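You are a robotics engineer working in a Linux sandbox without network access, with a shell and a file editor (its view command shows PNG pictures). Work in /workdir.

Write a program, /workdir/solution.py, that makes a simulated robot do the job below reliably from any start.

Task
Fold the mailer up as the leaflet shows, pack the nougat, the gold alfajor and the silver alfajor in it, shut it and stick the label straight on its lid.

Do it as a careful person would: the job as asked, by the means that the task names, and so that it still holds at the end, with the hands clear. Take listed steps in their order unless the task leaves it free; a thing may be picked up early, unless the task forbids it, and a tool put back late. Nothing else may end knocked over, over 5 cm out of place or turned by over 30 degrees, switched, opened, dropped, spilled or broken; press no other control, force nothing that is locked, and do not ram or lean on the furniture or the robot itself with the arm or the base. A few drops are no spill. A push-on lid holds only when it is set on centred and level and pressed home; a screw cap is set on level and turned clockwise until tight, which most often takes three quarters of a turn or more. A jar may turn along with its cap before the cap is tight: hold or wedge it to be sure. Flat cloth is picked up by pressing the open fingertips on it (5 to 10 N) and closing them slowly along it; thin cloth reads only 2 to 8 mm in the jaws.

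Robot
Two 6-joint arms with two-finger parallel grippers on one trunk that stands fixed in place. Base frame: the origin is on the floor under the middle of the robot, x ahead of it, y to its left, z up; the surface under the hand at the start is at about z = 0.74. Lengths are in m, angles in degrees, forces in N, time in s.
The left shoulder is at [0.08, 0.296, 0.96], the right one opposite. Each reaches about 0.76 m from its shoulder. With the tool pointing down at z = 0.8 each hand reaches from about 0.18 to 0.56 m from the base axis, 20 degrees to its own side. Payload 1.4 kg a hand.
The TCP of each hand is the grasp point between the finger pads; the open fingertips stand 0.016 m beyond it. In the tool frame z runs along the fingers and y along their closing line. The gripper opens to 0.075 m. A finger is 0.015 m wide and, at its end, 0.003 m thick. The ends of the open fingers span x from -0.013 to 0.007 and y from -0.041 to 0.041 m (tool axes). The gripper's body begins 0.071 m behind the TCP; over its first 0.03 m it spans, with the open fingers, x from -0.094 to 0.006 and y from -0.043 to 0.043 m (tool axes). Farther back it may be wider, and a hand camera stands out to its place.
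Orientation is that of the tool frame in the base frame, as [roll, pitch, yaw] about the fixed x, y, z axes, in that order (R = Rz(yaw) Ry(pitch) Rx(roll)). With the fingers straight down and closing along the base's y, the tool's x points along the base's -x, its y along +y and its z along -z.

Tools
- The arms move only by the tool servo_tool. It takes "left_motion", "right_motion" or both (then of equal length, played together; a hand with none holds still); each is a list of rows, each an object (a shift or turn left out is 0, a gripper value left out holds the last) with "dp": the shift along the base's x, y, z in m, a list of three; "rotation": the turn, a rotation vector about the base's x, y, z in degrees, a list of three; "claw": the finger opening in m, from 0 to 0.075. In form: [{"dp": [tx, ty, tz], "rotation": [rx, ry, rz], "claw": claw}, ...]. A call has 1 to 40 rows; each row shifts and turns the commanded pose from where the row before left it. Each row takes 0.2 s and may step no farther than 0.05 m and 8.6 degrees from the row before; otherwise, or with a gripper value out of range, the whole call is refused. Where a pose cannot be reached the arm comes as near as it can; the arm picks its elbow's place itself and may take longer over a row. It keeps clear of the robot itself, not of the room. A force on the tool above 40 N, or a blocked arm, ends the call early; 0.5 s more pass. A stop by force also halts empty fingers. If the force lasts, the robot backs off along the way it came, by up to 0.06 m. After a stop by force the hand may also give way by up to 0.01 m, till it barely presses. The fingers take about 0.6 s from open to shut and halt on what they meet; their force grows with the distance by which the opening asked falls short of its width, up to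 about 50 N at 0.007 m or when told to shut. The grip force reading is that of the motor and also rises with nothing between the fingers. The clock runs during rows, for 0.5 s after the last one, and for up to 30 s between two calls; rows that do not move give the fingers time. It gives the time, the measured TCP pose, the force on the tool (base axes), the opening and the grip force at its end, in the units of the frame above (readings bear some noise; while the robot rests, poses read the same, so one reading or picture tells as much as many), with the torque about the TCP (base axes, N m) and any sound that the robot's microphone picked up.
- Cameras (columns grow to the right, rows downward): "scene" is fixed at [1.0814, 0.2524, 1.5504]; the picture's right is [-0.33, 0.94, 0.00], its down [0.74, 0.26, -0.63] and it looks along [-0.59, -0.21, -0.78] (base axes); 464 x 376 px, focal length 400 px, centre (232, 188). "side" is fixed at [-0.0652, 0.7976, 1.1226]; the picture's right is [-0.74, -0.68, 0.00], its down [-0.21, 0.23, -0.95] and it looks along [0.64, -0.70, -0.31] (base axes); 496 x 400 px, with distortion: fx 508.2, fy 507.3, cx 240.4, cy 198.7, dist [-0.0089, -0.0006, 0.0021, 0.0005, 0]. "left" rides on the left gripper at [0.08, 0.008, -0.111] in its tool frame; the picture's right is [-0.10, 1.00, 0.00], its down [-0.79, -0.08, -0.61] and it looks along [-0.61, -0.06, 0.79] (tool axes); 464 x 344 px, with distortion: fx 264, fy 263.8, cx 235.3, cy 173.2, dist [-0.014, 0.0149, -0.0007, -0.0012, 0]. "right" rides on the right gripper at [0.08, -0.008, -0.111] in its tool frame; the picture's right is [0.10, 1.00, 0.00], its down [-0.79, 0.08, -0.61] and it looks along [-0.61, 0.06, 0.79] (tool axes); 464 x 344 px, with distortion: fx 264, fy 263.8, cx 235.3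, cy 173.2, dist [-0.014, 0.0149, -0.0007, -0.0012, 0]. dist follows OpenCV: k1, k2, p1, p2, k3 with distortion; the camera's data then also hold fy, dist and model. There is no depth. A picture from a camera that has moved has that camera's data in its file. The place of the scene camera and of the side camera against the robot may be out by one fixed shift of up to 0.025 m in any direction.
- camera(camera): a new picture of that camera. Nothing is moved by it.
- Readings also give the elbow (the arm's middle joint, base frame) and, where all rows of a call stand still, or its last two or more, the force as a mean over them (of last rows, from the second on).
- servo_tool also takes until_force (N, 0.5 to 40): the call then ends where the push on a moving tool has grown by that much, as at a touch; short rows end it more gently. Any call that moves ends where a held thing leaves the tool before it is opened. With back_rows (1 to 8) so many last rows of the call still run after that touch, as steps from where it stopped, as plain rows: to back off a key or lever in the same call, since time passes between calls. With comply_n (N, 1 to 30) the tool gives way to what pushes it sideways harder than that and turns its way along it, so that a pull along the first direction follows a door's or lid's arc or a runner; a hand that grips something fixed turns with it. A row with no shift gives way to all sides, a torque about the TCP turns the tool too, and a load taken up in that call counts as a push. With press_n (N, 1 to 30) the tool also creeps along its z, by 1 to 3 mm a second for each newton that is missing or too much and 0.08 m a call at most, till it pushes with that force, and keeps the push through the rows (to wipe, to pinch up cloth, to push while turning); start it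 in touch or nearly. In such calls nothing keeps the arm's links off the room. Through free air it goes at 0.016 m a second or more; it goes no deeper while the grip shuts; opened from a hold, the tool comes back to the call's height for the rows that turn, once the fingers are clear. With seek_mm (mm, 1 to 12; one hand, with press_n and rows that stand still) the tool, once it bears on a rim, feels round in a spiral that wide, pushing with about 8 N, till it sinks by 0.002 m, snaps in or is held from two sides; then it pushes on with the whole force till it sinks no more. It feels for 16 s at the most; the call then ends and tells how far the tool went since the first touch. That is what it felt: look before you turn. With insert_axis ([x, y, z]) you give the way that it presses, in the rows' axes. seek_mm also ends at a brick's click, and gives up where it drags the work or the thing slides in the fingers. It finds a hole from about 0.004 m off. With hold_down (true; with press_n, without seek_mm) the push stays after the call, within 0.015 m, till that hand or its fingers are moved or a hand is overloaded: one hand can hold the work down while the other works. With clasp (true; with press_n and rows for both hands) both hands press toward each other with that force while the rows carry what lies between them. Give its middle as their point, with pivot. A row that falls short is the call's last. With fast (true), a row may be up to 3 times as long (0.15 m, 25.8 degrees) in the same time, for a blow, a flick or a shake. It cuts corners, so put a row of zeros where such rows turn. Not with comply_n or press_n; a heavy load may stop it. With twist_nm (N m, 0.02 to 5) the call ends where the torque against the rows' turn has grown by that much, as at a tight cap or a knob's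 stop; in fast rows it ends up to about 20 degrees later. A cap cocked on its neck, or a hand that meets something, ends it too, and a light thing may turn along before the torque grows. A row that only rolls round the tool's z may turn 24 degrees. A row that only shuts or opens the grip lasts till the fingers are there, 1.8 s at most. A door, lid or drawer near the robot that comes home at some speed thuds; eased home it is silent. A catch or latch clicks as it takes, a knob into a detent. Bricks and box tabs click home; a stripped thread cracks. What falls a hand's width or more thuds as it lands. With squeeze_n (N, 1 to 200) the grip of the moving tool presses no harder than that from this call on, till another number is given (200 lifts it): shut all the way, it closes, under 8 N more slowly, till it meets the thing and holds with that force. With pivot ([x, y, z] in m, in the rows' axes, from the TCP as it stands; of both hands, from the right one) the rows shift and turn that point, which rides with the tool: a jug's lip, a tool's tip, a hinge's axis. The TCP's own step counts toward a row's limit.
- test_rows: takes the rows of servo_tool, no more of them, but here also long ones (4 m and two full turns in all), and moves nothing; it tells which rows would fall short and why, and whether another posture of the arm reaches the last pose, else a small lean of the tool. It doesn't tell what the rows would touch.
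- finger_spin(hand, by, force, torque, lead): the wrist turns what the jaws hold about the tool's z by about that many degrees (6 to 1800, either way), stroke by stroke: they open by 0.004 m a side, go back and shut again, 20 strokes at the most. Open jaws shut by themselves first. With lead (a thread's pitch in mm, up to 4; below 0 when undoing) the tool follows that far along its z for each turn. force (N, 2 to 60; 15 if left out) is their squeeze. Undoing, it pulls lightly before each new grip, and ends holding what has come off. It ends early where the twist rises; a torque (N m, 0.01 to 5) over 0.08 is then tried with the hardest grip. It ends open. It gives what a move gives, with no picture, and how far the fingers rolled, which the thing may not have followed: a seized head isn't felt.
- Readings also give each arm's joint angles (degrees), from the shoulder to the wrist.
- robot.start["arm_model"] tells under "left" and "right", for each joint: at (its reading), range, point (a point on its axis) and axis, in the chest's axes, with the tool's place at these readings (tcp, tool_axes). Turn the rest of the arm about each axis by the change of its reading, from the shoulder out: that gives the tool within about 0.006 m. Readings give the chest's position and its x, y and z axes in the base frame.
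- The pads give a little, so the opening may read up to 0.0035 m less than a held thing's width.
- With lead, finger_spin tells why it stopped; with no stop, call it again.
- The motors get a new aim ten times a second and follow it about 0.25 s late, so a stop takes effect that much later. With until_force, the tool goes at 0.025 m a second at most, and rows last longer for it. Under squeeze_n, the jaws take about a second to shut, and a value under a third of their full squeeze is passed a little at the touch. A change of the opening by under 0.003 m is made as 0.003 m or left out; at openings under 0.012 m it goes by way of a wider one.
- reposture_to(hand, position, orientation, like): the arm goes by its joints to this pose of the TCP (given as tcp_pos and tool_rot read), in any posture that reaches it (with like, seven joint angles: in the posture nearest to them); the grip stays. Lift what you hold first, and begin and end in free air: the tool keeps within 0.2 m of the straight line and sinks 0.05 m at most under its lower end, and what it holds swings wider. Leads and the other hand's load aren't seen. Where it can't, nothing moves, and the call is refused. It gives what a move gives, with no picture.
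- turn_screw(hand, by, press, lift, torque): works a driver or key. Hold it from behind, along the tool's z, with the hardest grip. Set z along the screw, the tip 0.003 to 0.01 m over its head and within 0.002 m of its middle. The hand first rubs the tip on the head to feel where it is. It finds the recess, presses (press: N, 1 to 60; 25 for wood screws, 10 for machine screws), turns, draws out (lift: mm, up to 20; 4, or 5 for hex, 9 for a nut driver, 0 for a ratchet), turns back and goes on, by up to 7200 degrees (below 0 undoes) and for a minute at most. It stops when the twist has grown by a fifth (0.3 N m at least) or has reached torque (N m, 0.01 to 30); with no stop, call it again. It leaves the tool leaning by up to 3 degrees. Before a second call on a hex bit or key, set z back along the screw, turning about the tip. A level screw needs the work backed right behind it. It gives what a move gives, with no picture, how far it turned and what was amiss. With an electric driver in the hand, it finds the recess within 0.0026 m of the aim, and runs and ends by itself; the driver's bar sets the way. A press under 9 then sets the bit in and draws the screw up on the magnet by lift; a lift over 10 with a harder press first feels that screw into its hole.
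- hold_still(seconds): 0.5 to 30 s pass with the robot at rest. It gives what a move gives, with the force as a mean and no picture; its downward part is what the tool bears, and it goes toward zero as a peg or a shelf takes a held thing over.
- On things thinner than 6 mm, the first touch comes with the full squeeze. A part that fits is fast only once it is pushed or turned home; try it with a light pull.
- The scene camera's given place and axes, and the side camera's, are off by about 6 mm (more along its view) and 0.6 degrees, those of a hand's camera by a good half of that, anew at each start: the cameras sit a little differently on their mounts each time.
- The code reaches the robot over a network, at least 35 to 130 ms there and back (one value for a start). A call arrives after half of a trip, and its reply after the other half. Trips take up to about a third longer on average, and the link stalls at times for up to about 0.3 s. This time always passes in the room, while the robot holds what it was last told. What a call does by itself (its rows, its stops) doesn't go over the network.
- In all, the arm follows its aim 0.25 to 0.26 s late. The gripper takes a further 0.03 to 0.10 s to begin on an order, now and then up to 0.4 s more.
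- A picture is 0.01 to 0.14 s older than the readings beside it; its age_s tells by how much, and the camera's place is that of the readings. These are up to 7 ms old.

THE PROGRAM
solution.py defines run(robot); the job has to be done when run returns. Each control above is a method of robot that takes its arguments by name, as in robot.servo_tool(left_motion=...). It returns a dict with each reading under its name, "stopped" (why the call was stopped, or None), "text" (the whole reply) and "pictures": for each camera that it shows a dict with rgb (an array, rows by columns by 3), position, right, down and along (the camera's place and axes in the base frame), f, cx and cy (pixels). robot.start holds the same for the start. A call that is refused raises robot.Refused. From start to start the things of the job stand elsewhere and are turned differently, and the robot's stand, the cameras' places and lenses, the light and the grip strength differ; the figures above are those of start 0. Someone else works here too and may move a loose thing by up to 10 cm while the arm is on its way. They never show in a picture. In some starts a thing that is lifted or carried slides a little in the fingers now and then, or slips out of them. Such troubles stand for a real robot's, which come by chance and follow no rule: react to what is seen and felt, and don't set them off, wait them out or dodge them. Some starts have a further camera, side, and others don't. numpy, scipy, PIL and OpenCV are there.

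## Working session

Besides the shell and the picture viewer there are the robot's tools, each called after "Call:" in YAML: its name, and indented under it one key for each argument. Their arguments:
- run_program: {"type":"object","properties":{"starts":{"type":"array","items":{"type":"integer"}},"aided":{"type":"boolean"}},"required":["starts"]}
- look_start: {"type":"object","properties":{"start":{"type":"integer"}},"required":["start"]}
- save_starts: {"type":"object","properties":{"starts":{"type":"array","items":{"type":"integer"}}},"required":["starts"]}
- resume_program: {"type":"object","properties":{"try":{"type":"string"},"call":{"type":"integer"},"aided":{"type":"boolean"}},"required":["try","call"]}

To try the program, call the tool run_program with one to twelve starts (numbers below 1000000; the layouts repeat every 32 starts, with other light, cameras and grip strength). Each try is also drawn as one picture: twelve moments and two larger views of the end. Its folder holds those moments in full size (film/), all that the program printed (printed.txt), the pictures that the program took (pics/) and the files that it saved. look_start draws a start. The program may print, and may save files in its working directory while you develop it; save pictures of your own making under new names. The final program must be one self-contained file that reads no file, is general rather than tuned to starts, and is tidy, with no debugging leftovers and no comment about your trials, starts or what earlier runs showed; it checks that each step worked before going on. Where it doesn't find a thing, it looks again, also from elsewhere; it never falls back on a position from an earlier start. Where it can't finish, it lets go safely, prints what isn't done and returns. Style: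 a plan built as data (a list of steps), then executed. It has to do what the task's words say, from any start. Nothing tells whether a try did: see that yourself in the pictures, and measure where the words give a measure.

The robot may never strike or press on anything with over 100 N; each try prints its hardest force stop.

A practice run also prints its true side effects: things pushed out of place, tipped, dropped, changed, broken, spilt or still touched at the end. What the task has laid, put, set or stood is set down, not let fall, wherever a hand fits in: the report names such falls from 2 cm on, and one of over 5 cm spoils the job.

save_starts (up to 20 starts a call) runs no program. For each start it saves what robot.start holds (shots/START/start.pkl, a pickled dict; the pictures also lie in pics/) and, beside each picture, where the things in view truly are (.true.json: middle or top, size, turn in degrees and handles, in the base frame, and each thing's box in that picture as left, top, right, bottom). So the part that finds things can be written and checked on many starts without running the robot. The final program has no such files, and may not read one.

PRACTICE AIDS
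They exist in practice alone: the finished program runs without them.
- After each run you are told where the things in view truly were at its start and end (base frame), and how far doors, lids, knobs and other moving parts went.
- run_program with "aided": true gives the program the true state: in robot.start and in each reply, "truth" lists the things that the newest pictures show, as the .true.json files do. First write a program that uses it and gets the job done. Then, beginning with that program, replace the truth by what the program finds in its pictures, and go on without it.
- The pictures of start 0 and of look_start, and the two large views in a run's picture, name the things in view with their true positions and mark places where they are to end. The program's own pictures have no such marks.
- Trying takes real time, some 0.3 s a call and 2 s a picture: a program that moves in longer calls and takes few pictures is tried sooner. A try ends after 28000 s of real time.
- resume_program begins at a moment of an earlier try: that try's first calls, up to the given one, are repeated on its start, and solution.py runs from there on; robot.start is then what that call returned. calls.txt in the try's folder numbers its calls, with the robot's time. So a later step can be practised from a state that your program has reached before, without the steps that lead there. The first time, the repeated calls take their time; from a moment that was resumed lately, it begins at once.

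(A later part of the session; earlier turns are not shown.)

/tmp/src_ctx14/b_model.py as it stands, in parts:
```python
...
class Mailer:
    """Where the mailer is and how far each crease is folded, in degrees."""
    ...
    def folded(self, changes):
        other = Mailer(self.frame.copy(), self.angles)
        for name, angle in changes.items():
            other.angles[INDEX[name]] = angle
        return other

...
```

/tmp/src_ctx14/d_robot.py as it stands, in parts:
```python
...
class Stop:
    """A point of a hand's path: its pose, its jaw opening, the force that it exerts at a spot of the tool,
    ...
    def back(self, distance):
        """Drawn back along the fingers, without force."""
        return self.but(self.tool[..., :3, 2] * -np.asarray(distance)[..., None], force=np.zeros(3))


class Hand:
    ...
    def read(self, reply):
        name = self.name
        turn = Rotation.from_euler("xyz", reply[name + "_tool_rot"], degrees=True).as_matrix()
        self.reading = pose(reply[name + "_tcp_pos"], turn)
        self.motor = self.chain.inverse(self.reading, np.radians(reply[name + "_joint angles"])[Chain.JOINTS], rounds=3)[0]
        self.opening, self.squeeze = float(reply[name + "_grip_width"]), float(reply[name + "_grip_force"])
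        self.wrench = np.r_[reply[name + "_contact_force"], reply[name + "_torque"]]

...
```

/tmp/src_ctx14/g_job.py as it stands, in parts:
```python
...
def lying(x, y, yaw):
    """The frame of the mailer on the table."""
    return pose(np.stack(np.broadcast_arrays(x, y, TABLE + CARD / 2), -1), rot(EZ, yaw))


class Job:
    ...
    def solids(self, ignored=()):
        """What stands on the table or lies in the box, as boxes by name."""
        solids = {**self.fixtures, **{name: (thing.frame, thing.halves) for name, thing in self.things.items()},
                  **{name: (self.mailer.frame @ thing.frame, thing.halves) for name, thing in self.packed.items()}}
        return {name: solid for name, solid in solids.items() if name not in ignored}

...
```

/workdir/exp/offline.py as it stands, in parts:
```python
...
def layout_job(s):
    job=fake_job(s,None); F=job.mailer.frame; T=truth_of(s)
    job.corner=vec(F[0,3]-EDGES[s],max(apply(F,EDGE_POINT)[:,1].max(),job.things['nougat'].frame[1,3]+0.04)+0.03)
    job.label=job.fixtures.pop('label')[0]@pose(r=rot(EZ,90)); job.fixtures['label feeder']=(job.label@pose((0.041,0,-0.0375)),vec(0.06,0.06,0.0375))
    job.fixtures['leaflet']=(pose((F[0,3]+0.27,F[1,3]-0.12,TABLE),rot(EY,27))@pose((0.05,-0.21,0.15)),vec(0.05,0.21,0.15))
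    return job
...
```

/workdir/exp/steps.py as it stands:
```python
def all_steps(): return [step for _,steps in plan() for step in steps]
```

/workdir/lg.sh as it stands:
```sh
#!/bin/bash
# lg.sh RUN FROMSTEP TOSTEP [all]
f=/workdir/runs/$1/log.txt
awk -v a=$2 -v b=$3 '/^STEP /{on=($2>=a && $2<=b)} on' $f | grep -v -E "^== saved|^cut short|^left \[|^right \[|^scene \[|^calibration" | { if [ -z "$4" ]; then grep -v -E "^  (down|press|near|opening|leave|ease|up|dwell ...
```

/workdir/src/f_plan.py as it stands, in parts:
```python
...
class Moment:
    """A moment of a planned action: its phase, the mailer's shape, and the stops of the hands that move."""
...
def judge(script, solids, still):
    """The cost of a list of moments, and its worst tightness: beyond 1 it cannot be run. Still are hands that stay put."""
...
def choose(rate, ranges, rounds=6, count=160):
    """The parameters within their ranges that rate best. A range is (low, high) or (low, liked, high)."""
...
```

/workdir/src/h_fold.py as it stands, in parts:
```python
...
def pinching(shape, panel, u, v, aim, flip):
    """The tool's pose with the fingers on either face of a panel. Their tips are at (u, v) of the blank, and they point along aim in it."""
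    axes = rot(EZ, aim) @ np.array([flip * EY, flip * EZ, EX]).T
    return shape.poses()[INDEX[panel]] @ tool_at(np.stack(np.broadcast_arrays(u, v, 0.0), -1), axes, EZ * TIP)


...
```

```bash
cd /workdir; ./lg.sh 073_start173 31 37 all | cut -c1-200 | head -70; echo; ./lg.sh 073_start168 35 37 all | cut -c1-200
```

```text
STEP 31 Keep
PLAN Keep  ['right'] worst 0.70 1 u=-0.00801 pitch=42.4 call 451
 L err 1.4 0.1 -0.0
  around  r off[-1 0 1] F[ 0.5 -0.1 -0.7] M[0.435, 0.001] -6
  keep    r off[-2 0 -2] F[ 0.3  0.3 -10.2] M[0.435, 0.003] -5
STEP 32 Shift
shift 0.1 0.2 [ 0.42  0.01 -4.  ]
STEP 33 Flap
PLAN Flap  ['left', 1] worst 0.62 1 u=0.28 v=0.045 aim=242 call 458
  relocating [(126, 163), (123, 314), (21, 123)]
 L err 1.7 2.6 -0.5
  around  l off[ 0 0 -1] F[ 0.4 -0.2 0.1] M[0.435, 0.003] -5
  shut    l off[ 0 0 -1] F[-0.9 0.4 0. ] flap-1 M[0.435, 0.003] -5
  opening 0.0021
  fold    l off[-2 1 4] F[ 0.9 -1.3 -0.9] lid-4 flap95 M[0.436, 0.003] -6
  dwell   l off[-1 0 4] F[ 0.6 -0.6 -0.8] lid-4 flap95 M[0.437, 0.003] -6
  ease    l off[0 0 1] F[ 0.1 -0.2 -0.3] flap54 M[0.437, 0.003] -6
  leave   l off[ 0 1 -1] F[ 0.4 -0.8 -0. ] flap54 M[0.437, 0.003] -6
 L err 1.2 -1.0 -0.2 flap 57/54
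STEP 34 Release
  release r off[ 0 1 -1] F[-0.6 -0.3 0.8] lid-1 flap46 M[0.438, 0.002] -6
 L err -0.4 -0.5 -0.2 flap 48/46
STEP 35 Wings
PLAN Wings  [] worst 0.25 1 left u=0.191 left aim=113 right u=0.191 right aim=114 call 479
 L err -0.0 1.2 0.4 flap 48/?
  around  l off[-1 0 -1] F[ 0.4 -0.1 -0.2] r off[ 1 -1 0] F[ 0.1 0.5 -0.5] lid-1 M[0.438, 0.002] -6
  shut    l off[ 0 0 -1] F[ 0. -0. -0.2] r off[ 0 -1 0] F[ 0.4 0.7 -0.5] Llidw-1 Rlidw2 M[0.44, 0.001] -4
  opening [0.0021, 0.0021]
  fold    l off[1 2 1] F[-2.4 0.4 1.1] r off[2 1 3] F[-1.2 -0.5 0.8] Llidw84 lid-1 Rlidw85 flap46 M[0.446, 0.005] -4
  dwell   l off[1 2 1] F[-1. -0.2 0.6] r off[2 1 3] F[-0.5 -0.1 0.4] Llidw84 lid-2 Rlidw85 flap46 M[0.445, 0.005] -4
  ease    l off[1 2 1] F[ 0.5 -0.9 -0.6] r off[ 2 -1 2] F[ 0.8 0.7 -0.8] Llidw48 Rlidw48 M[0.444, 0.004] -5
  leave   l off[ 0 0 -1] F[-0.  0.1 0.2] r off[2 2 0] F[-3.2 -2.6 2.5] Llidw48 Rlidw47 M[0.444, 0.004] -5
 L err 0.4 2.7 -0.8 flap 47/? Lo 94/90 Llidw 51/48 Rt 86/89 Rlidw 48/47
STEP 36 Enter
PLAN Enter  [] worst 0.58 1 aim=110 call 494
 L err -0.4 1.7 -1.1 flap 47/? Lo 94/90 Llidw 49/48 Rt 86/89 Rlidw 46/47
  near    l off[ 0 -1 -1] F[0.3 0.4 0.1] r off[1 0 0] F[ 0.1 -0.  0.2] Llidw48 lid-1 Rlidw47 flap46 M[0.444, 0.004] -5
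  fold    l off[-3 -7 -1] F[-0.3 0.8 2.8] r off[1 5 1] F[-0.8 -0.6 1.6] Llidw49 lid2 Rlidw49 flap46 M[0.403, 0.02] 1
  lower   l off[-7 -5 -3] F[ 0.6 -0.9 -0.5] r off[-6 4 -5] F[-0.4 -0.  0.3] Llidw52 lid5 Rlidw76 M[0.348, 0.019] 23
  dwell   l off[-8 -5 -3] F[ 0.1 -0.4 -0.5] r off[-7 5 -5] F[-0.7 -0.5 0.2] Llidw52 lid5 Rlidw76 M[0.347, 0.018] 23
  leave   l off[ 0 -1 -1] F[-0.6 1.1 0.4] r off[2 1 1] F[ 0.1 -0.1 0.2] Llidw49 lid2 Rlidw50 M[0.346, 0.018] 23
  relocating [(10, 266), (3, 109), (2, 109)]
 L err -0.8 1.2 -0.4 lid 4/2 flap 46/? Llidw 85/49 Rt 86/89 Rlidw 85/50
PLAN Enter  [] worst 2.24 1 aim=127 call 507
  key leave ['left', 'right'] [(2.24, 2), (1.69, 0), (0.0, 0), (0.0, 0), (0.0, 0), (0.0, 0), (0.0, 0)] []
PLAN Enter  [] worst 2.24 1 aim=127 call 507
  key leave ['left', 'right'] [(2.24, 2), (1.69, 0), (0.0, 0), (0.0, 0), (0.0, 0), (0.0, 0), (0.0, 0)] []
UNFINISHED 36 the hands cannot get at it
   label {'centre': [0.508, -0.173, 0.815], 'size': [0.055, 0.085, 0.0], 'yaw': -72.0, 'tilt': 0, 'foot_top_z': [0.814, 0.816]} [0.038, 0.0378]

STEP 35 Wings
PLAN Wings  [] worst 0.25 1 left u=0.191 left aim=113 right u=0.191 right aim=116 call 584
 L err -1.2 -0.3 -1.0 flap 47/? Lbe 84/90 Lt 87/85 Li 90/94
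  around  l off[1 1 0] F[ 0. -0.4 -0.5] r off[1 1 1] F[ 0.2 -0.  0.5] Li94 Lt85 lid-1 M[0.424, -0.002] -4
  shut    l off[1 1 0] F[ 0.1 -0.4 -0.8] r off[ 1 -1 1] F[0.1 0.3 0.3] Li94 Llidw1 Lt85 lid-1 M[0.427, -0.001] -5
  opening [0.0019, 0.0019]
  fold    l off[ 3 -1 3] F[-3.5 0.8 1.3] r off[1 0 3] F[ 0.1 -0.1 -0. ] Li94 Llidw85 Lt85 lid-1 Rlidw83 flap45 M[0.429, 0.0] -6
  dwell   l off[ 4 -1 3] F[-2.1 0.2 0.5] r off[1 0 3] F[ 0.7 0.3 -0.3] Li94 Llidw86 Lt85 lid-1 Rlidw84 flap45 M[0.429, 0.0] -6
  ease    l off[3 0 2] F[-0.6 0.2 -0.3] r off[1 0 2] F[ 0.9 1.2 -0.7] Li94 Llidw48 Lt85 Rlidw47 M[0.427, -0.002] -5
  leave   l off[ 2 -1 -1] F[-1.8 1.4 1.1] r off[1 0 3] F[ 2.1 1.8 -1.9] Li94 Llidw48 Lt85 Rlidw47 M[0.427, -0.002] -5
 L err 0.7 -0.3 0.3 flap 45/? Lfe 85/90 Lbe 84/90 Lt 87/85 Li 90/94 Llidw 55/48 Rt 86/90 Rlidw 48/47
STEP 36 Enter
PLAN Enter  [] worst 0.58 1 aim=110 call 599
 L err -0.2 -0.1 0.1 flap 44/? Lbe 83/90 Lt 87/85 Li 91/94 Llidw 55/48 Rt 86/90 Rlidw 46/47
  near    l off[ 0 1 -2] F[-0. -0.1 -0.2] r off[1 0 0] F[ 0.1 -0.1 0.6] Li94 Llidw51 Lt85 Rlidw47 flap45 M[0.427, -0.002] -5
  fold    l off[-1 -4 -1] F[ 0.2 -0.9 -0. ] r off[-3 3 3] F[ 0.7 1.7 -0.4] Li94 Llidw111 Lt85 lid-2 Rlidw108 flap45 M[0.427, -0.002] -5
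  lower   l off[-3 -5 -1] F[ 0.3 -1. -1. ] r off[-7 5 0] F[ 0.1 0.3 -0. ] Li94 Llidw118 Lt85 Rlidw119 M[0.422, -0.001] -4
  dwell   l off[-3 -5 -2] F[-0.6 -0.1 -0.9] r off[-7 5 0] F[-0.4 -0.2 0.1] Li94 Llidw118 Lt85 Rlidw119 M[0.422, -0.001] -4
  leave   l off[ 1 0 -3] F[ 0.2 0.2 -0.2] r off[1 1 2] F[-1.2 -1.7 0.9] Li94 Llidw88 Lt85 Rlidw88 M[0.424, -0.001] -4
 L err -0.3 -1.2 -0.1 lid 33/? flap 43/? Lfe 84/90 Lt 87/85 Li 91/94 Llidw 85/88 Rlidw 85/88
STEP 37 Tuck
PLAN Tuck  ['left', 'right'] worst 0.63 1 v=-0.0179 lean=28.9 pitch=4.59 heading=28 call 612
 L err -1.6 -1.1 0.0 lid 33/33 flap 47/46 Llidw 84/? Rlidw 84/88
  near    r off[2 1 1] F[1.3 0.4 0.3] lid33 Rlidw88 flap46 M[0.424, -0.001] -4
  hold    r off[ 3 -2 -3] F[ -1.  1.1 -11.6] l off[ 1 0 -1] F[-0.2 0.4 0.2] lid45 Rlidw88 flap46 M[0.423, -0.001] -4
  sweep   l off[ 2 2 -5] F[3.4 0.6 2.3] r off[ 4 -1 -4] F[ -1.  0.6 -11.8] lid34 Rlidw88 flap120 M[0.423, -0.001] -4
  settled l off[-3 1 -3] F[0.5 0.7 1.7] r off[ 4 -1 -4] F[ -1.  0.6 -11.9] lid34 Rlidw88 flap117 M[0.423, -0.001] -4
  dipped  l off[16 -2 9] F[ 0.9 -0.4 -0.1] r off[ 4 -1 -4] F[ -0.9  0.6 -11.9] lid35 Rlidw88 flap131 M[0.423, -0.001] -4
  enter   l off[ 4 2 -4] F[-0.5 1.2 5.3] r off[ 0 -5 -3] F[ -1.6  1.4 -15.2] lid65 Rlidw89 flap122 M[0.423, -0.001] -4
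  out     l off[ 2 -1 0] F[-1.1 1.  1.8] r off[ 0 -5 -3] F[ -1.7  1.4 -15.1] lid65 Rlidw89 flap106 M[0.423, -0.001] -4
 L err -1.6 -1.3 1.1 f 94/89 lid 65/65 flap 105/106 Llidw 84/? Rlidw 84/89
  shut    r off[ 1 -4 -4] F[ 0.9  0.8 -11.8] lid92 Rlidw89 flap88 M[0.423, -0.001] -4
  dwell   r off[ 1 -4 -4] F[ 0.9  0.8 -11.7] lid92 Rlidw89 flap88 M[0.423, -0.001] -4
  leave   r off[ 2 0 -1] F[0.8 0.3 1.9] lid92 Rlidw89 flap88 M[0.423, -0.001] -4
 L err -0.1 -1.4 0.1 lid 89/92 Llidw 84/? Rlidw 84/89
```

```bash
cd /workdir; cat > /tmp/wing.py <<'E'
exec(open('/workdir/exp/offline.py').read().split("if __name__")[0])
QUIET=True
job=layout_job(14); job.things={}; job.fixtures={'trunk':TRUNK}
class R: n=0
job.rig.robot=R()
class W(Action):
    def __init__(s,course,flip): s.course=course; s.flip=flip
    def ranges(self, job):
        return {"u": (0.18, 0.2), "v":(0.1,0.122), "aim": (90, 180)}
    def script(self, job, p):
        mailer=job.mailer
        def moment(phase, shape, claw=0.0, back=0.0):
            return Moment(phase, shape, {job.rig.hands[side]: Stop(pinching(shape, side + " wing", p["u"], s * p["v"], -s * p["aim"], -s*self.flip), claw,
                                                                   touch=(side + " wing", side + " wing root")).back(back) for side, s in SIDES.items()})
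        sh=[mailer.folded({'lid':l,**dict.fromkeys(WINGS,w)}) for l,w in self.course]
        return [moment('start',mailer,0.024,0.04)]+[moment('%d/%d'%c,x) for c,x in zip(self.course,sh)]+[moment('leave',sh[-1],0.012),moment('leave',sh[-1],0.012,0.03)]
for x in (0.41,0.44,0.47):
  for course in ([(0,0),(0,45),(0,85)],[(0,0),(0,45),(0,95)],[(0,0),(0,45),(0,105)],[(0,0),(55,0),(5,45),(5,93),(20,93),(35,93)]):
    job.mailer=Mailer(lying(x,0,0)).folded({n:90 for n in NAMES[1:] if not(n in('lid','flap') or 'wing' in n)}).folded({'flap':46})
    for flip in (1,-1):
        act=W(course,flip)
        c,w,p=choose(lambda p: judge(act.script(job,p),job.solids(),job.kept),act.ranges(job),6,100)
        print(x,course[-1],flip,'%.2f'%w,{k:round(v,3) for k,v in p.items()},flush=True)
        if 0.9<w<2.5: judge.verbose=w-0.05; judge(act.script(job,p),job.solids(),[]); judge.verbose=False
E
python3 /tmp/wing.py | cut -c1-220
```

```text
0.41 (0, 85) 1 0.25 {'u': np.float64(0.2), 'v': np.float64(0.122), 'aim': np.float64(117.04)}
0.41 (0, 85) -1 6.81 {'u': np.float64(0.2), 'v': np.float64(0.122), 'aim': np.float64(148.79)}
0.41 (0, 95) 1 1.26 {'u': np.float64(0.197), 'v': np.float64(0.1), 'aim': np.float64(97.56)}
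  key leave ['left', 'right'] [(0.0, 0), (0.0, 0), (0.0, 0), (0.0, 0), (0.0, 0), (0.0, 0), (1.26, 39)] []
0.41 (0, 95) -1 6.80 {'u': np.float64(0.2), 'v': np.float64(0.122), 'aim': np.float64(152.509)}
0.41 (0, 105) 1 2.31 {'u': np.float64(0.185), 'v': np.float64(0.122), 'aim': np.float64(124.021)}
  key leave ['left', 'right'] [(0.0, 0), (0.0, 0), (0.0, 0), (0.0, 0), (0.0, 0), (0.0, 0), (2.31, 34)] []
0.41 (0, 105) -1 6.81 {'u': np.float64(0.2), 'v': np.float64(0.122), 'aim': np.float64(148.544)}
0.41 (35, 93) 1 2.09 {'u': np.float64(0.186), 'v': np.float64(0.122), 'aim': np.float64(134.371)}
  key 5/93 ['left', 'right'] [(0.0, 0), (0.0, 0), (0.0, 0), (0.0, 0), (0.62, 29), (0.62, 28), (2.09, 39)] ['l:flap', 'r:flap']
0.41 (35, 93) -1 7.00 {'u': np.float64(0.2), 'v': np.float64(0.122), 'aim': np.float64(165.715)}
0.44 (0, 85) 1 0.25 {'u': np.float64(0.2), 'v': np.float64(0.122), 'aim': np.float64(116.77)}
0.44 (0, 85) -1 6.57 {'u': np.float64(0.191), 'v': np.float64(0.122), 'aim': np.float64(151.505)}
0.44 (0, 95) 1 1.22 {'u': np.float64(0.198), 'v': np.float64(0.1), 'aim': np.float64(98.903)}
  key leave ['left', 'right'] [(0.0, 0), (0.0, 0), (0.0, 0), (0.0, 0), (0.0, 0), (0.0, 0), (1.22, 39)] []
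0.44 (0, 95) -1 6.57 {'u': np.float64(0.2), 'v': np.float64(0.122), 'aim': np.float64(154.025)}
0.44 (0, 105) 1 2.53 {'u': np.float64(0.185), 'v': np.float64(0.122), 'aim': np.float64(124.243)}
0.44 (0, 105) -1 6.57 {'u': np.float64(0.198), 'v': np.float64(0.122), 'aim': np.float64(152.462)}
0.44 (35, 93) 1 1.86 {'u': np.float64(0.186), 'v': np.float64(0.122), 'aim': np.float64(134.361)}
  key 5/93 ['left', 'right'] [(0.0, 0), (0.0, 0), (0.0, 0), (0.0, 0), (0.63, 29), (0.63, 28), (1.86, 39)] ['l:flap', 'r:flap']
0.44 (35, 93) -1 6.77 {'u': np.float64(0.2), 'v': np.float64(0.122), 'aim': np.float64(167.8)}
0.47 (0, 85) 1 0.25 {'u': np.float64(0.2), 'v': np.float64(0.122), 'aim': np.float64(116.755)}
0.47 (0, 85) -1 6.37 {'u': np.float64(0.192), 'v': np.float64(0.122), 'aim': np.float64(153.52)}
0.47 (0, 95) 1 1.19 {'u': np.float64(0.2), 'v': np.float64(0.1), 'aim': np.float64(100.277)}
  key leave ['left', 'right'] [(0.0, 0), (0.0, 0), (0.0, 0), (0.0, 0), (0.0, 0), (0.0, 0), (1.19, 39)] []
0.47 (0, 95) -1 6.37 {'u': np.float64(0.2), 'v': np.float64(0.122), 'aim': np.float64(155.694)}
0.47 (0, 105) 1 2.77 {'u': np.float64(0.185), 'v': np.float64(0.122), 'aim': np.float64(124.16)}
0.47 (0, 105) -1 6.40 {'u': np.float64(0.19), 'v': np.float64(0.122), 'aim': np.float64(148.642)}
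0.47 (35, 93) 1 1.65 {'u': np.float64(0.189), 'v': np.float64(0.122), 'aim': np.float64(133.411)}
  key 5/93 ['left', 'right'] [(0.0, 0), (0.0, 0), (0.0, 0), (0.0, 0), (0.65, 29), (0.65, 28), (1.65, 39)] ['l:flap', 'r:flap']
0.47 (35, 93) -1 6.55 {'u': np.float64(0.2), 'v': np.float64(0.122), 'aim': np.float64(168.43)}
```

```bash
cd /workdir; cat > /tmp/wing.py <<'E'
exec(open('/workdir/exp/offline.py').read().split("if __name__")[0])
QUIET=True
job=layout_job(14); job.things={}; job.fixtures={'trunk':TRUNK}
class R: n=0
job.rig.robot=R()
class W(Action):
    def __init__(s,course,flip): s.course=course; s.flip=flip
    def ranges(self, job):
        return {"u": (0.18, 0.196), "v":(0.108,0.118), "aim": (90, 180)}
    def script(self, job, p):
        mailer=job.mailer
        def moment(phase, shape, claw=0.0, back=0.0):
            return Moment(phase, shape, {job.rig.hands[side]: Stop(pinching(shape, side + " wing", p["u"], s * p["v"], -s * p["aim"], -s*self.flip), claw,
                                                                   touch=(side + " wing", side + " wing root")).back(back) for side, s in SIDES.items()})
        sh=[mailer.folded({'lid':l,'left wing':a,'right wing':b}) for l,a,b in self.course]
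        return [moment('start',mailer,0.024,0.04)]+[moment('%d/%d/%d'%c,x) for c,x in zip(self.course,sh)]+[moment('leave',sh[-1],0.024),moment('leave',sh[-1],0.024,0.04)]
for x,y,yaw in ((0.41,0,0),(0.44,0,0),(0.425,0.04,-4)):
  for peak,low in ((105,45),(115,40),(125,40),(135,35)):
    course=[(0,0,0),(25,0,0),(8,45,30),(8,85,low),(8,peak,low),(8,70,70),(8,low,peak),(8,62,62)]
    job.mailer=Mailer(lying(x,y,yaw)).folded({n:90 for n in NAMES[1:] if not(n in('lid','flap') or 'wing' in n)}).folded({'flap':46})
    for flip in (1,):
        act=W(course,flip)
        c,w,p=choose(lambda p: judge(act.script(job,p),job.solids(),job.kept),act.ranges(job),6,100)
        print(x,y,yaw,peak,'%.2f'%w,{k:round(float(v),3) for k,v in p.items()},flush=True)
        if 0.8<w<3.5: judge.verbose=w-0.05; judge(act.script(job,p),job.solids(),[]); judge.verbose=False
E
python3 /tmp/wing.py | cut -c1-220
```

```text
0.41 0 0 105 0.25 {'u': 0.192, 'v': 0.117, 'aim': 116.015}
0.41 0 0 115 0.44 {'u': 0.192, 'v': 0.115, 'aim': 113.087}
0.41 0 0 125 1.78 {'u': 0.191, 'v': 0.118, 'aim': 112.535}
  key 8/125/40 ['left', 'right'] [(0.0, 0), (0.0, 0), (0.0, 0), (0.0, 0), (0.32, 37), (0.25, 9), (1.78, 39)] []
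  key 8/40/125 ['left', 'right'] [(0.0, 0), (0.0, 0), (0.0, 0), (0.0, 0), (0.25, 8), (0.32, 36), (1.77, 17)] []
0.41 0 0 135 1.73 {'u': 0.187, 'v': 0.118, 'aim': 137.729}
  key 8/135/35 ['left', 'right'] [(0.0, 0), (0.0, 0), (0.0, 0), (0.0, 0), (1.34, 29), (0.25, 8), (1.73, 39)] ['l:flap']
  key 8/35/135 ['left', 'right'] [(0.0, 0), (0.0, 0), (0.0, 0), (0.0, 0), (0.25, 9), (1.34, 28), (1.73, 24)] ['r:flap']
0.44 0 0 105 0.25 {'u': 0.194, 'v': 0.118, 'aim': 114.32}
0.44 0 0 115 0.25 {'u': 0.193, 'v': 0.115, 'aim': 109.899}
0.44 0 0 125 1.39 {'u': 0.188, 'v': 0.118, 'aim': 127.278}
  key 8/125/40 ['left', 'right'] [(0.0, 0), (0.0, 0), (0.0, 0), (0.0, 0), (1.05, 29), (0.25, 3), (1.39, 39)] ['l:flap']
  key 8/40/125 ['left', 'right'] [(0.0, 0), (0.0, 0), (0.0, 0), (0.0, 0), (0.25, 2), (1.05, 28), (1.39, 17)] ['r:flap']
0.44 0 0 135 1.59 {'u': 0.187, 'v': 0.118, 'aim': 137.139}
  key 8/135/35 ['left', 'right'] [(0.0, 0), (0.0, 0), (0.0, 0), (0.0, 0), (1.34, 29), (0.25, 7), (1.59, 39)] ['l:flap']
  key 8/35/135 ['left', 'right'] [(0.0, 0), (0.0, 0), (0.0, 0), (0.0, 0), (0.25, 6), (1.34, 28), (1.59, 24)] ['r:flap']
0.425 0.04 -4 105 0.25 {'u': 0.19, 'v': 0.117, 'aim': 119.941}
0.425 0.04 -4 115 0.82 {'u': 0.19, 'v': 0.118, 'aim': 117.431}
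  key 8/40/115 ['left', 'right'] [(0.0, 0), (0.0, 0), (0.0, 0), (0.0, 0), (0.25, 10), (0.27, 28), (0.82, 17)] []
0.425 0.04 -4 125 1.71 {'u': 0.19, 'v': 0.118, 'aim': 119.055}
  key 8/40/125 ['left', 'right'] [(0.0, 0), (0.0, 0), (0.0, 0), (0.0, 0), (0.25, 9), (0.68, 36), (1.71, 19)] ['r:flap']
0.425 0.04 -4 135 2.07 {'u': 0.187, 'v': 0.118, 'aim': 137.307}
  key 8/35/135 ['left', 'right'] [(0.0, 0), (0.0, 0), (0.0, 0), (0.0, 0), (0.25, 9), (1.34, 28), (2.07, 24)] ['r:flap']
```

```bash
cd /workdir; for s in 162 168 173; do echo "## $s"; ./lg.sh 073_start$s 22 30 all | grep -E "STEP|seek|PLAN|set  |around|leave|stopped|opening" | cut -c1-170; done
```

```text
## 162
STEP 22 Drag
PLAN Pick nougat ['left'] worst 49.62 1 turn=-3.25 pitch=38 call 440
PLAN Drag nougat ['left'] worst 0.00 1 turn=95 lean=35 call 440
  seek nougat 0.60 [0.731 0.372] -69 err [7. 4.] 1
  leave   l off[0 1 1] F[ 0.5 -0. -0.3]  noug[0.605, 0.375, 0.748] M[0.425, 0.02] -4
  seek nougat 0.65 [0.621 0.365] -60 err [5. 1.] 0
PLAN Pick nougat ['left'] worst 3.50 1 turn=-106 pitch=38 call 454
PLAN Drag nougat ['left'] worst 0.00 1 turn=-13.9 lean=35 call 454
  seek nougat 0.57 [0.622 0.362] -60 err [ 7. -2.] 0
  leave   l off[2 1 1] F[-0.2 -0.  0.3]  noug[0.486, 0.371, 0.748] M[0.425, 0.02] -4
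  seek nougat 0.54 [0.498 0.363] -62 err [2. 0.] -1
PLAN Pick nougat ['left'] worst 0.00 1 turn=-73.5 pitch=34 call 467
STEP 23 Pick
PLAN Pick nougat ['left'] worst 0.00 1 turn=-50.8 pitch=34 call 467
  seek nougat 0.57 [0.497 0.364] -62 err [1. 1.] -1
  around  l off[-1 0 -1] F[-0.2 -0.1 0.5]  noug[0.486, 0.371, 0.748] M[0.425, 0.02] -4
  opening 0.0384 6.5
STEP 24 Put
PLAN Put nougat ['left'] worst 0.85 1 heading=0.75 pitch=36.6 roll=-9.99 call 475
  set     l off[-4 5 -3] F[ 0.3 -0.5 -0.4]  noug[0.426, -0.011, 0.754] M[0.425, 0.02] -4
  leave   l off[ 0 -1 3] F[ 0.6 -0.1 -0.8]  noug[0.426, -0.012, 0.751] M[0.425, 0.02] -4
STEP 25 Drag
PLAN Pick gold alfajor ['right'] worst 0.00 1 turn=68 pitch=34 call 485
STEP 26 Pick
PLAN Pick gold alfajor ['right'] worst 0.00 1 turn=35.7 pitch=34 call 485
  seek gold alfajor 0.54 [ 0.451 -0.321] 0 err [3. 0.] 0
  around  r off[2 0 1] F[ 0.3 -0. -0.4]  gold[0.444, -0.367, 0.749] M[0.425, 0.02] -4
  opening 0.0 42.0
PLAN Pick gold alfajor ['right'] worst 0.00 1 turn=38.4 pitch=34 call 496
  seek gold alfajor 0.00 [ 0.423 -0.301] 0 err [-14.  73.] 0
  seek gold alfajor 0.67 [ 0.441 -0.375] 0 err [ 4. -2.] 0
PLAN Pick gold alfajor ['right'] worst 0.00 1 turn=-18.7 pitch=34 call 518
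  seek gold alfajor 0.64 [ 0.439 -0.374] 0 err [ 2. -1.] 0
  around  r off[ 0 -2 1] F[-0.2 0.1 -0. ]  gold[0.444, -0.367, 0.749] M[0.425, 0.02] -4
  opening 0.0545 2.8
STEP 27 Put
PLAN Put gold alfajor ['right'] worst 0.73 1 heading=0.256 pitch=37.5 roll=6.62 call 528
  set     r off[ 0 -1 -1] F[ 0.1 -0.  0.5]  gold[0.431, 0.042, 0.757] M[0.425, 0.02] -4
  leave   r off[2 1 1] F[-0.1 -0.1 1.1]  gold[0.431, 0.041, 0.752] M[0.425, 0.018] -3
STEP 28 Drag
PLAN Pick silver alfajor ['right'] worst 1.24 1 turn=-26.9 pitch=35.7 call 538
  key around ['right'] [(0.0, 0), (0.0, 0), (1.21, 41)] ['r:label feeder']
PLAN Drag silver alfajor ['right'] worst 1.17 1 turn=-69.5 lean=26.3 call 538
  key leave ['right'] [(0.0, 0), (0.0, 0), (1.17, 50)] ['r:lid']
  key leave ['right'] [(0.0, 0), (0.0, 0), (1.17, 51)] ['r:flap']
  seek silver alfajor 0.52 [ 0.647 -0.104] 0 err [5. 0.] -0
  leave   r off[4 1 1] F[-0.1 -0.2 0.6] lid1 silv[0.553, -0.02, 0.749] M[0.372, 0.037] 4
  seek silver alfajor 0.30 [ 0.557 -0.028] 0 err [3. 1.] -0
  seek silver alfajor 0.46 [ 0.56  -0.029] 0 err [6. 0.] -0
PLAN Pick silver alfajor ['right'] worst 1.37 1 turn=34.8 pitch=24.9 call 569
  key around ['right'] [(0.0, 0), (0.0, 0), (1.37, 52)] ['r:label feeder']
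PLAN Drag silver alfajor ['right'] worst 1.43 1 turn=-38.1 lean=28.3 call 569
  key leave ['right'] [(0.0, 0), (0.0, 0), (1.42, 53)] ['r:lid']
  key leave ['right'] [(0.13, 2), (0.0, 0), (1.43, 53)] ['r:lid']
PLAN Drag silver alfajor ['right'] worst 1.43 1 turn=-37.7 lean=28.3 call 569
  key leave ['right'] [(0.0, 0), (0.0, 0), (1.42, 53)] ['r:lid']
  key leave ['right'] [(0.18, 2), (0.0, 0), (1.43, 53)] ['r:lid']
## 168
STEP 22 Drag
PLAN Pick nougat ['left'] worst 33.06 1 turn=11.6 pitch=38 call 436
PLAN Drag nougat ['left'] worst 0.01 1 turn=100 lean=50 call 436
  seek nougat 0.61 [0.8   0.304] -1 err [6. 1.] 1
  leave   l off[ 0 1 -2] F[-0.4 0.1 0.4] Li94 Llidw0 Lt85 noug[0.785, 0.314, 0.748] M[0.422, -0.005] -4
  seek nougat 0.70 [0.798 0.305] -1 err [6. 1.] 1
PLAN Pick nougat ['left'] worst 37.46 1 turn=-58.2 pitch=38 call 450
PLAN Drag nougat ['left'] worst 0.00 1 turn=-100 lean=54.7 call 450
  seek nougat 0.59 [0.796 0.299] -2 err [ 4. -5.] -0
  leave   l off[ 0 3 -2] F[-2. -0.8 1.3] Li94 Llidw0 Lt85 noug[0.715, 0.314, 0.748] M[0.422, -0.005] -4
  seek nougat 0.68 [0.725 0.302] -3 err [ 3. -3.] -0
PLAN Pick nougat ['left'] worst 9.22 1 turn=-56.7 pitch=38 call 463
PLAN Drag nougat ['left'] worst 0.00 1 turn=-97 lean=35 call 463
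  seek nougat 0.60 [0.722 0.304] -3 err [-0. -1.] -0
  leave   l off[ 0 0 -3] F[-0.2 -0.3 0.5] Li94 Llidw0 Lt85 noug[0.595, 0.315, 0.748] M[0.422, -0.005] -4
  seek nougat 0.66 [0.603 0.306] -2 err [ 1. -1.] 1
PLAN Pick nougat ['left'] worst 0.00 1 turn=21.5 pitch=34 call 476
STEP 23 Pick
PLAN Pick nougat ['left'] worst 0.00 1 turn=-47.9 pitch=34 call 476
  seek nougat 0.49 [0.605 0.306] -3 err [ 3. -1.] -0
  around  l off[-2 0 -3] F[0.3 0. 0.6] Li94 Llidw0 Lt85 noug[0.595, 0.315, 0.748] M[0.422, -0.005] -4
  opening 0.0381 6.7
STEP 24 Put
PLAN Put nougat ['left'] worst 0.81 1 heading=0.622 pitch=36.2 roll=-10 call 486
  set     l off[-2 0 -2] F[ 0.4 -0.1 0.5] Li94 noug[0.423, -0.039, 0.753] M[0.422, -0.005] -4
  leave   l off[ 1 0 -1] F[-0.2 0.1 1. ] Lt85 noug[0.424, -0.04, 0.751] M[0.423, -0.005] -4
STEP 25 Drag
PLAN Pick gold alfajor ['right'] worst 0.00 1 turn=32.3 pitch=34 call 496
STEP 26 Pick
PLAN Pick gold alfajor ['right'] worst 0.00 1 turn=54.4 pitch=34 call 496
  seek gold alfajor 0.25 [ 0.351 -0.152] 0 err [-4. -2.] 0
  seek gold alfajor 0.57 [ 0.35  -0.157] 0 err [-4. -8.] 0
PLAN Pick gold alfajor ['right'] worst 0.00 1 turn=7.38 pitch=34 call 519
  seek gold alfajor 0.40 [ 0.349 -0.152] 0 err [-5. -3.] 0
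  around  r off[0 0 2] F[ 1.9 1.3 -4. ] gold[0.354, -0.145, 0.749] M[0.423, -0.005] -4
  opening 0.0538 6.7
STEP 27 Put
PLAN Put gold alfajor ['right'] worst 0.80 1 heading=0.386 pitch=37.5 roll=3.12 call 529
  set     r off[-2 -1 -2] F[ 0.1 -0.1 0.3] Li94 Lt85 gold[0.431, 0.016, 0.753] M[0.423, -0.005] -4
  leave   r off[ 0 1 -1] F[-0.4 -0.3 0.1] Li94 Llidw0 Lt85 gold[0.431, 0.016, 0.752] M[0.423, -0.005] -4
STEP 28 Drag
PLAN Pick silver alfajor ['right'] worst 0.00 1 turn=92.6 pitch=34 call 539
STEP 29 Pick
PLAN Pick silver alfajor ['right'] worst 0.00 1 turn=71.4 pitch=34 call 539
  seek silver alfajor 0.61 [ 0.345 -0.241] 0 err [-5. -4.] 0
  around  r off[1 1 1] F[ 0.2 0. -0.5] silv[0.351, -0.232, 0.749] M[0.423, -0.005] -4
  opening 0.0541 6.6
STEP 30 Put
PLAN Put silver alfajor ['right'] worst 0.26 1 heading=-1.84 pitch=39.1 roll=6.39 call 548
  set     r off[ 0 -1 0] F[ 0.2 0.2 -0. ] Li94 Lt85 silv[0.434, 0.016, 0.774] M[0.423, -0.005] -4
  leave   r off[1 0 0] F[-0.1 -0.  0.8] Li94 Llidw0 Lt85 silv[0.435, 0.017, 0.77] M[0.423, -0.005] -4
## 173
STEP 22 Drag
PLAN Pick nougat ['left'] worst 14.79 1 turn=-54 pitch=38 call 384
PLAN Drag nougat ['left'] worst 0.00 1 turn=-89 lean=35 call 384
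  seek nougat 0.62 [0.725 0.362] 36 err [12. -1.] -0
  leave   l off[-2 0 -2] F[-0. -0.1 -0. ] noug[0.641, 0.355, 0.748] M[0.435, 0.002] -6
  seek nougat 0.64 [0.628 0.362] 37 err [ 8. -2.] -1
PLAN Pick nougat ['left'] worst 0.00 1 turn=103 pitch=34 call 398
STEP 23 Pick
PLAN Pick nougat ['left'] worst 0.00 1 turn=81.2 pitch=34 call 398
  seek nougat 0.61 [0.635 0.371] 38 err [15.  6.] -0
  around  l off[-7 0 2] F[ 1.7 0.6 -2.2] noug[0.641, 0.355, 0.748] M[0.435, 0.002] -6
  opening 0.0393 2.9
STEP 24 Put
PLAN Put nougat ['left'] worst 0.78 1 heading=-1.36 pitch=35.6 roll=-6.94 call 408
  set     l off[ 0 -1 1] F[ 0.3 0. -0.4]  noug[0.424, -0.034, 0.754] M[0.435, 0.001] -6
  leave   l off[-3 1 -2] F[ 0.4 -0. -0.4] noug[0.424, -0.034, 0.751] M[0.435, 0.001] -6
STEP 25 Drag
PLAN Pick gold alfajor ['right'] worst 0.00 1 turn=0.0619 pitch=34 call 417
STEP 26 Pick
PLAN Pick gold alfajor ['right'] worst 0.00 1 turn=27.6 pitch=34 call 417
  seek gold alfajor 0.39 [ 0.397 -0.156] 0 err [-6. -3.] 0
  around  r off[ 1 -1 1] F[ 0.4 0.5 -0.6] gold[0.411, -0.157, 0.749] M[0.435, 0.001] -6
  opening 0.0536 5.4
STEP 27 Put
PLAN Put gold alfajor ['right'] worst 0.75 1 heading=0.536 pitch=36.4 roll=6.08 call 427
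   [428 servo_tool] stopped in row 6 (right hand): the held thing left the tool; the commanded pose is now the measured one
STEP 25 Drag
STEP 26 Pick
STEP 27 Put
STEP 28 Drag
PLAN Pick silver alfajor ['right'] worst 0.00 1 turn=14.4 pitch=34 call 431
STEP 29 Pick
PLAN Pick silver alfajor ['right'] worst 0.00 1 turn=-18.9 pitch=34 call 431
  seek silver alfajor 0.46 [ 0.366 -0.28 ] 0 err [-10.  -2.] 0
  around  r off[1 0 1] F[ 0.4 -0.1 -0.7] silv[0.381, -0.282, 0.749] M[0.435, 0.001] -6
  opening 0.0541 7.0
STEP 30 Put
PLAN Put silver alfajor ['right'] worst 0.05 1 heading=-0.194 pitch=39.2 roll=0.34 call 441
  set     r off[-2 -2 -3] F[-0.2 -0.  0.6]  silv[0.444, 0.021, 0.786] M[0.435, 0.001] -6
  leave   r off[ 0 1 -1] F[-0.3 -0.  0. ]  silv[0.445, 0.021, 0.752] M[0.435, 0.001] -6
```

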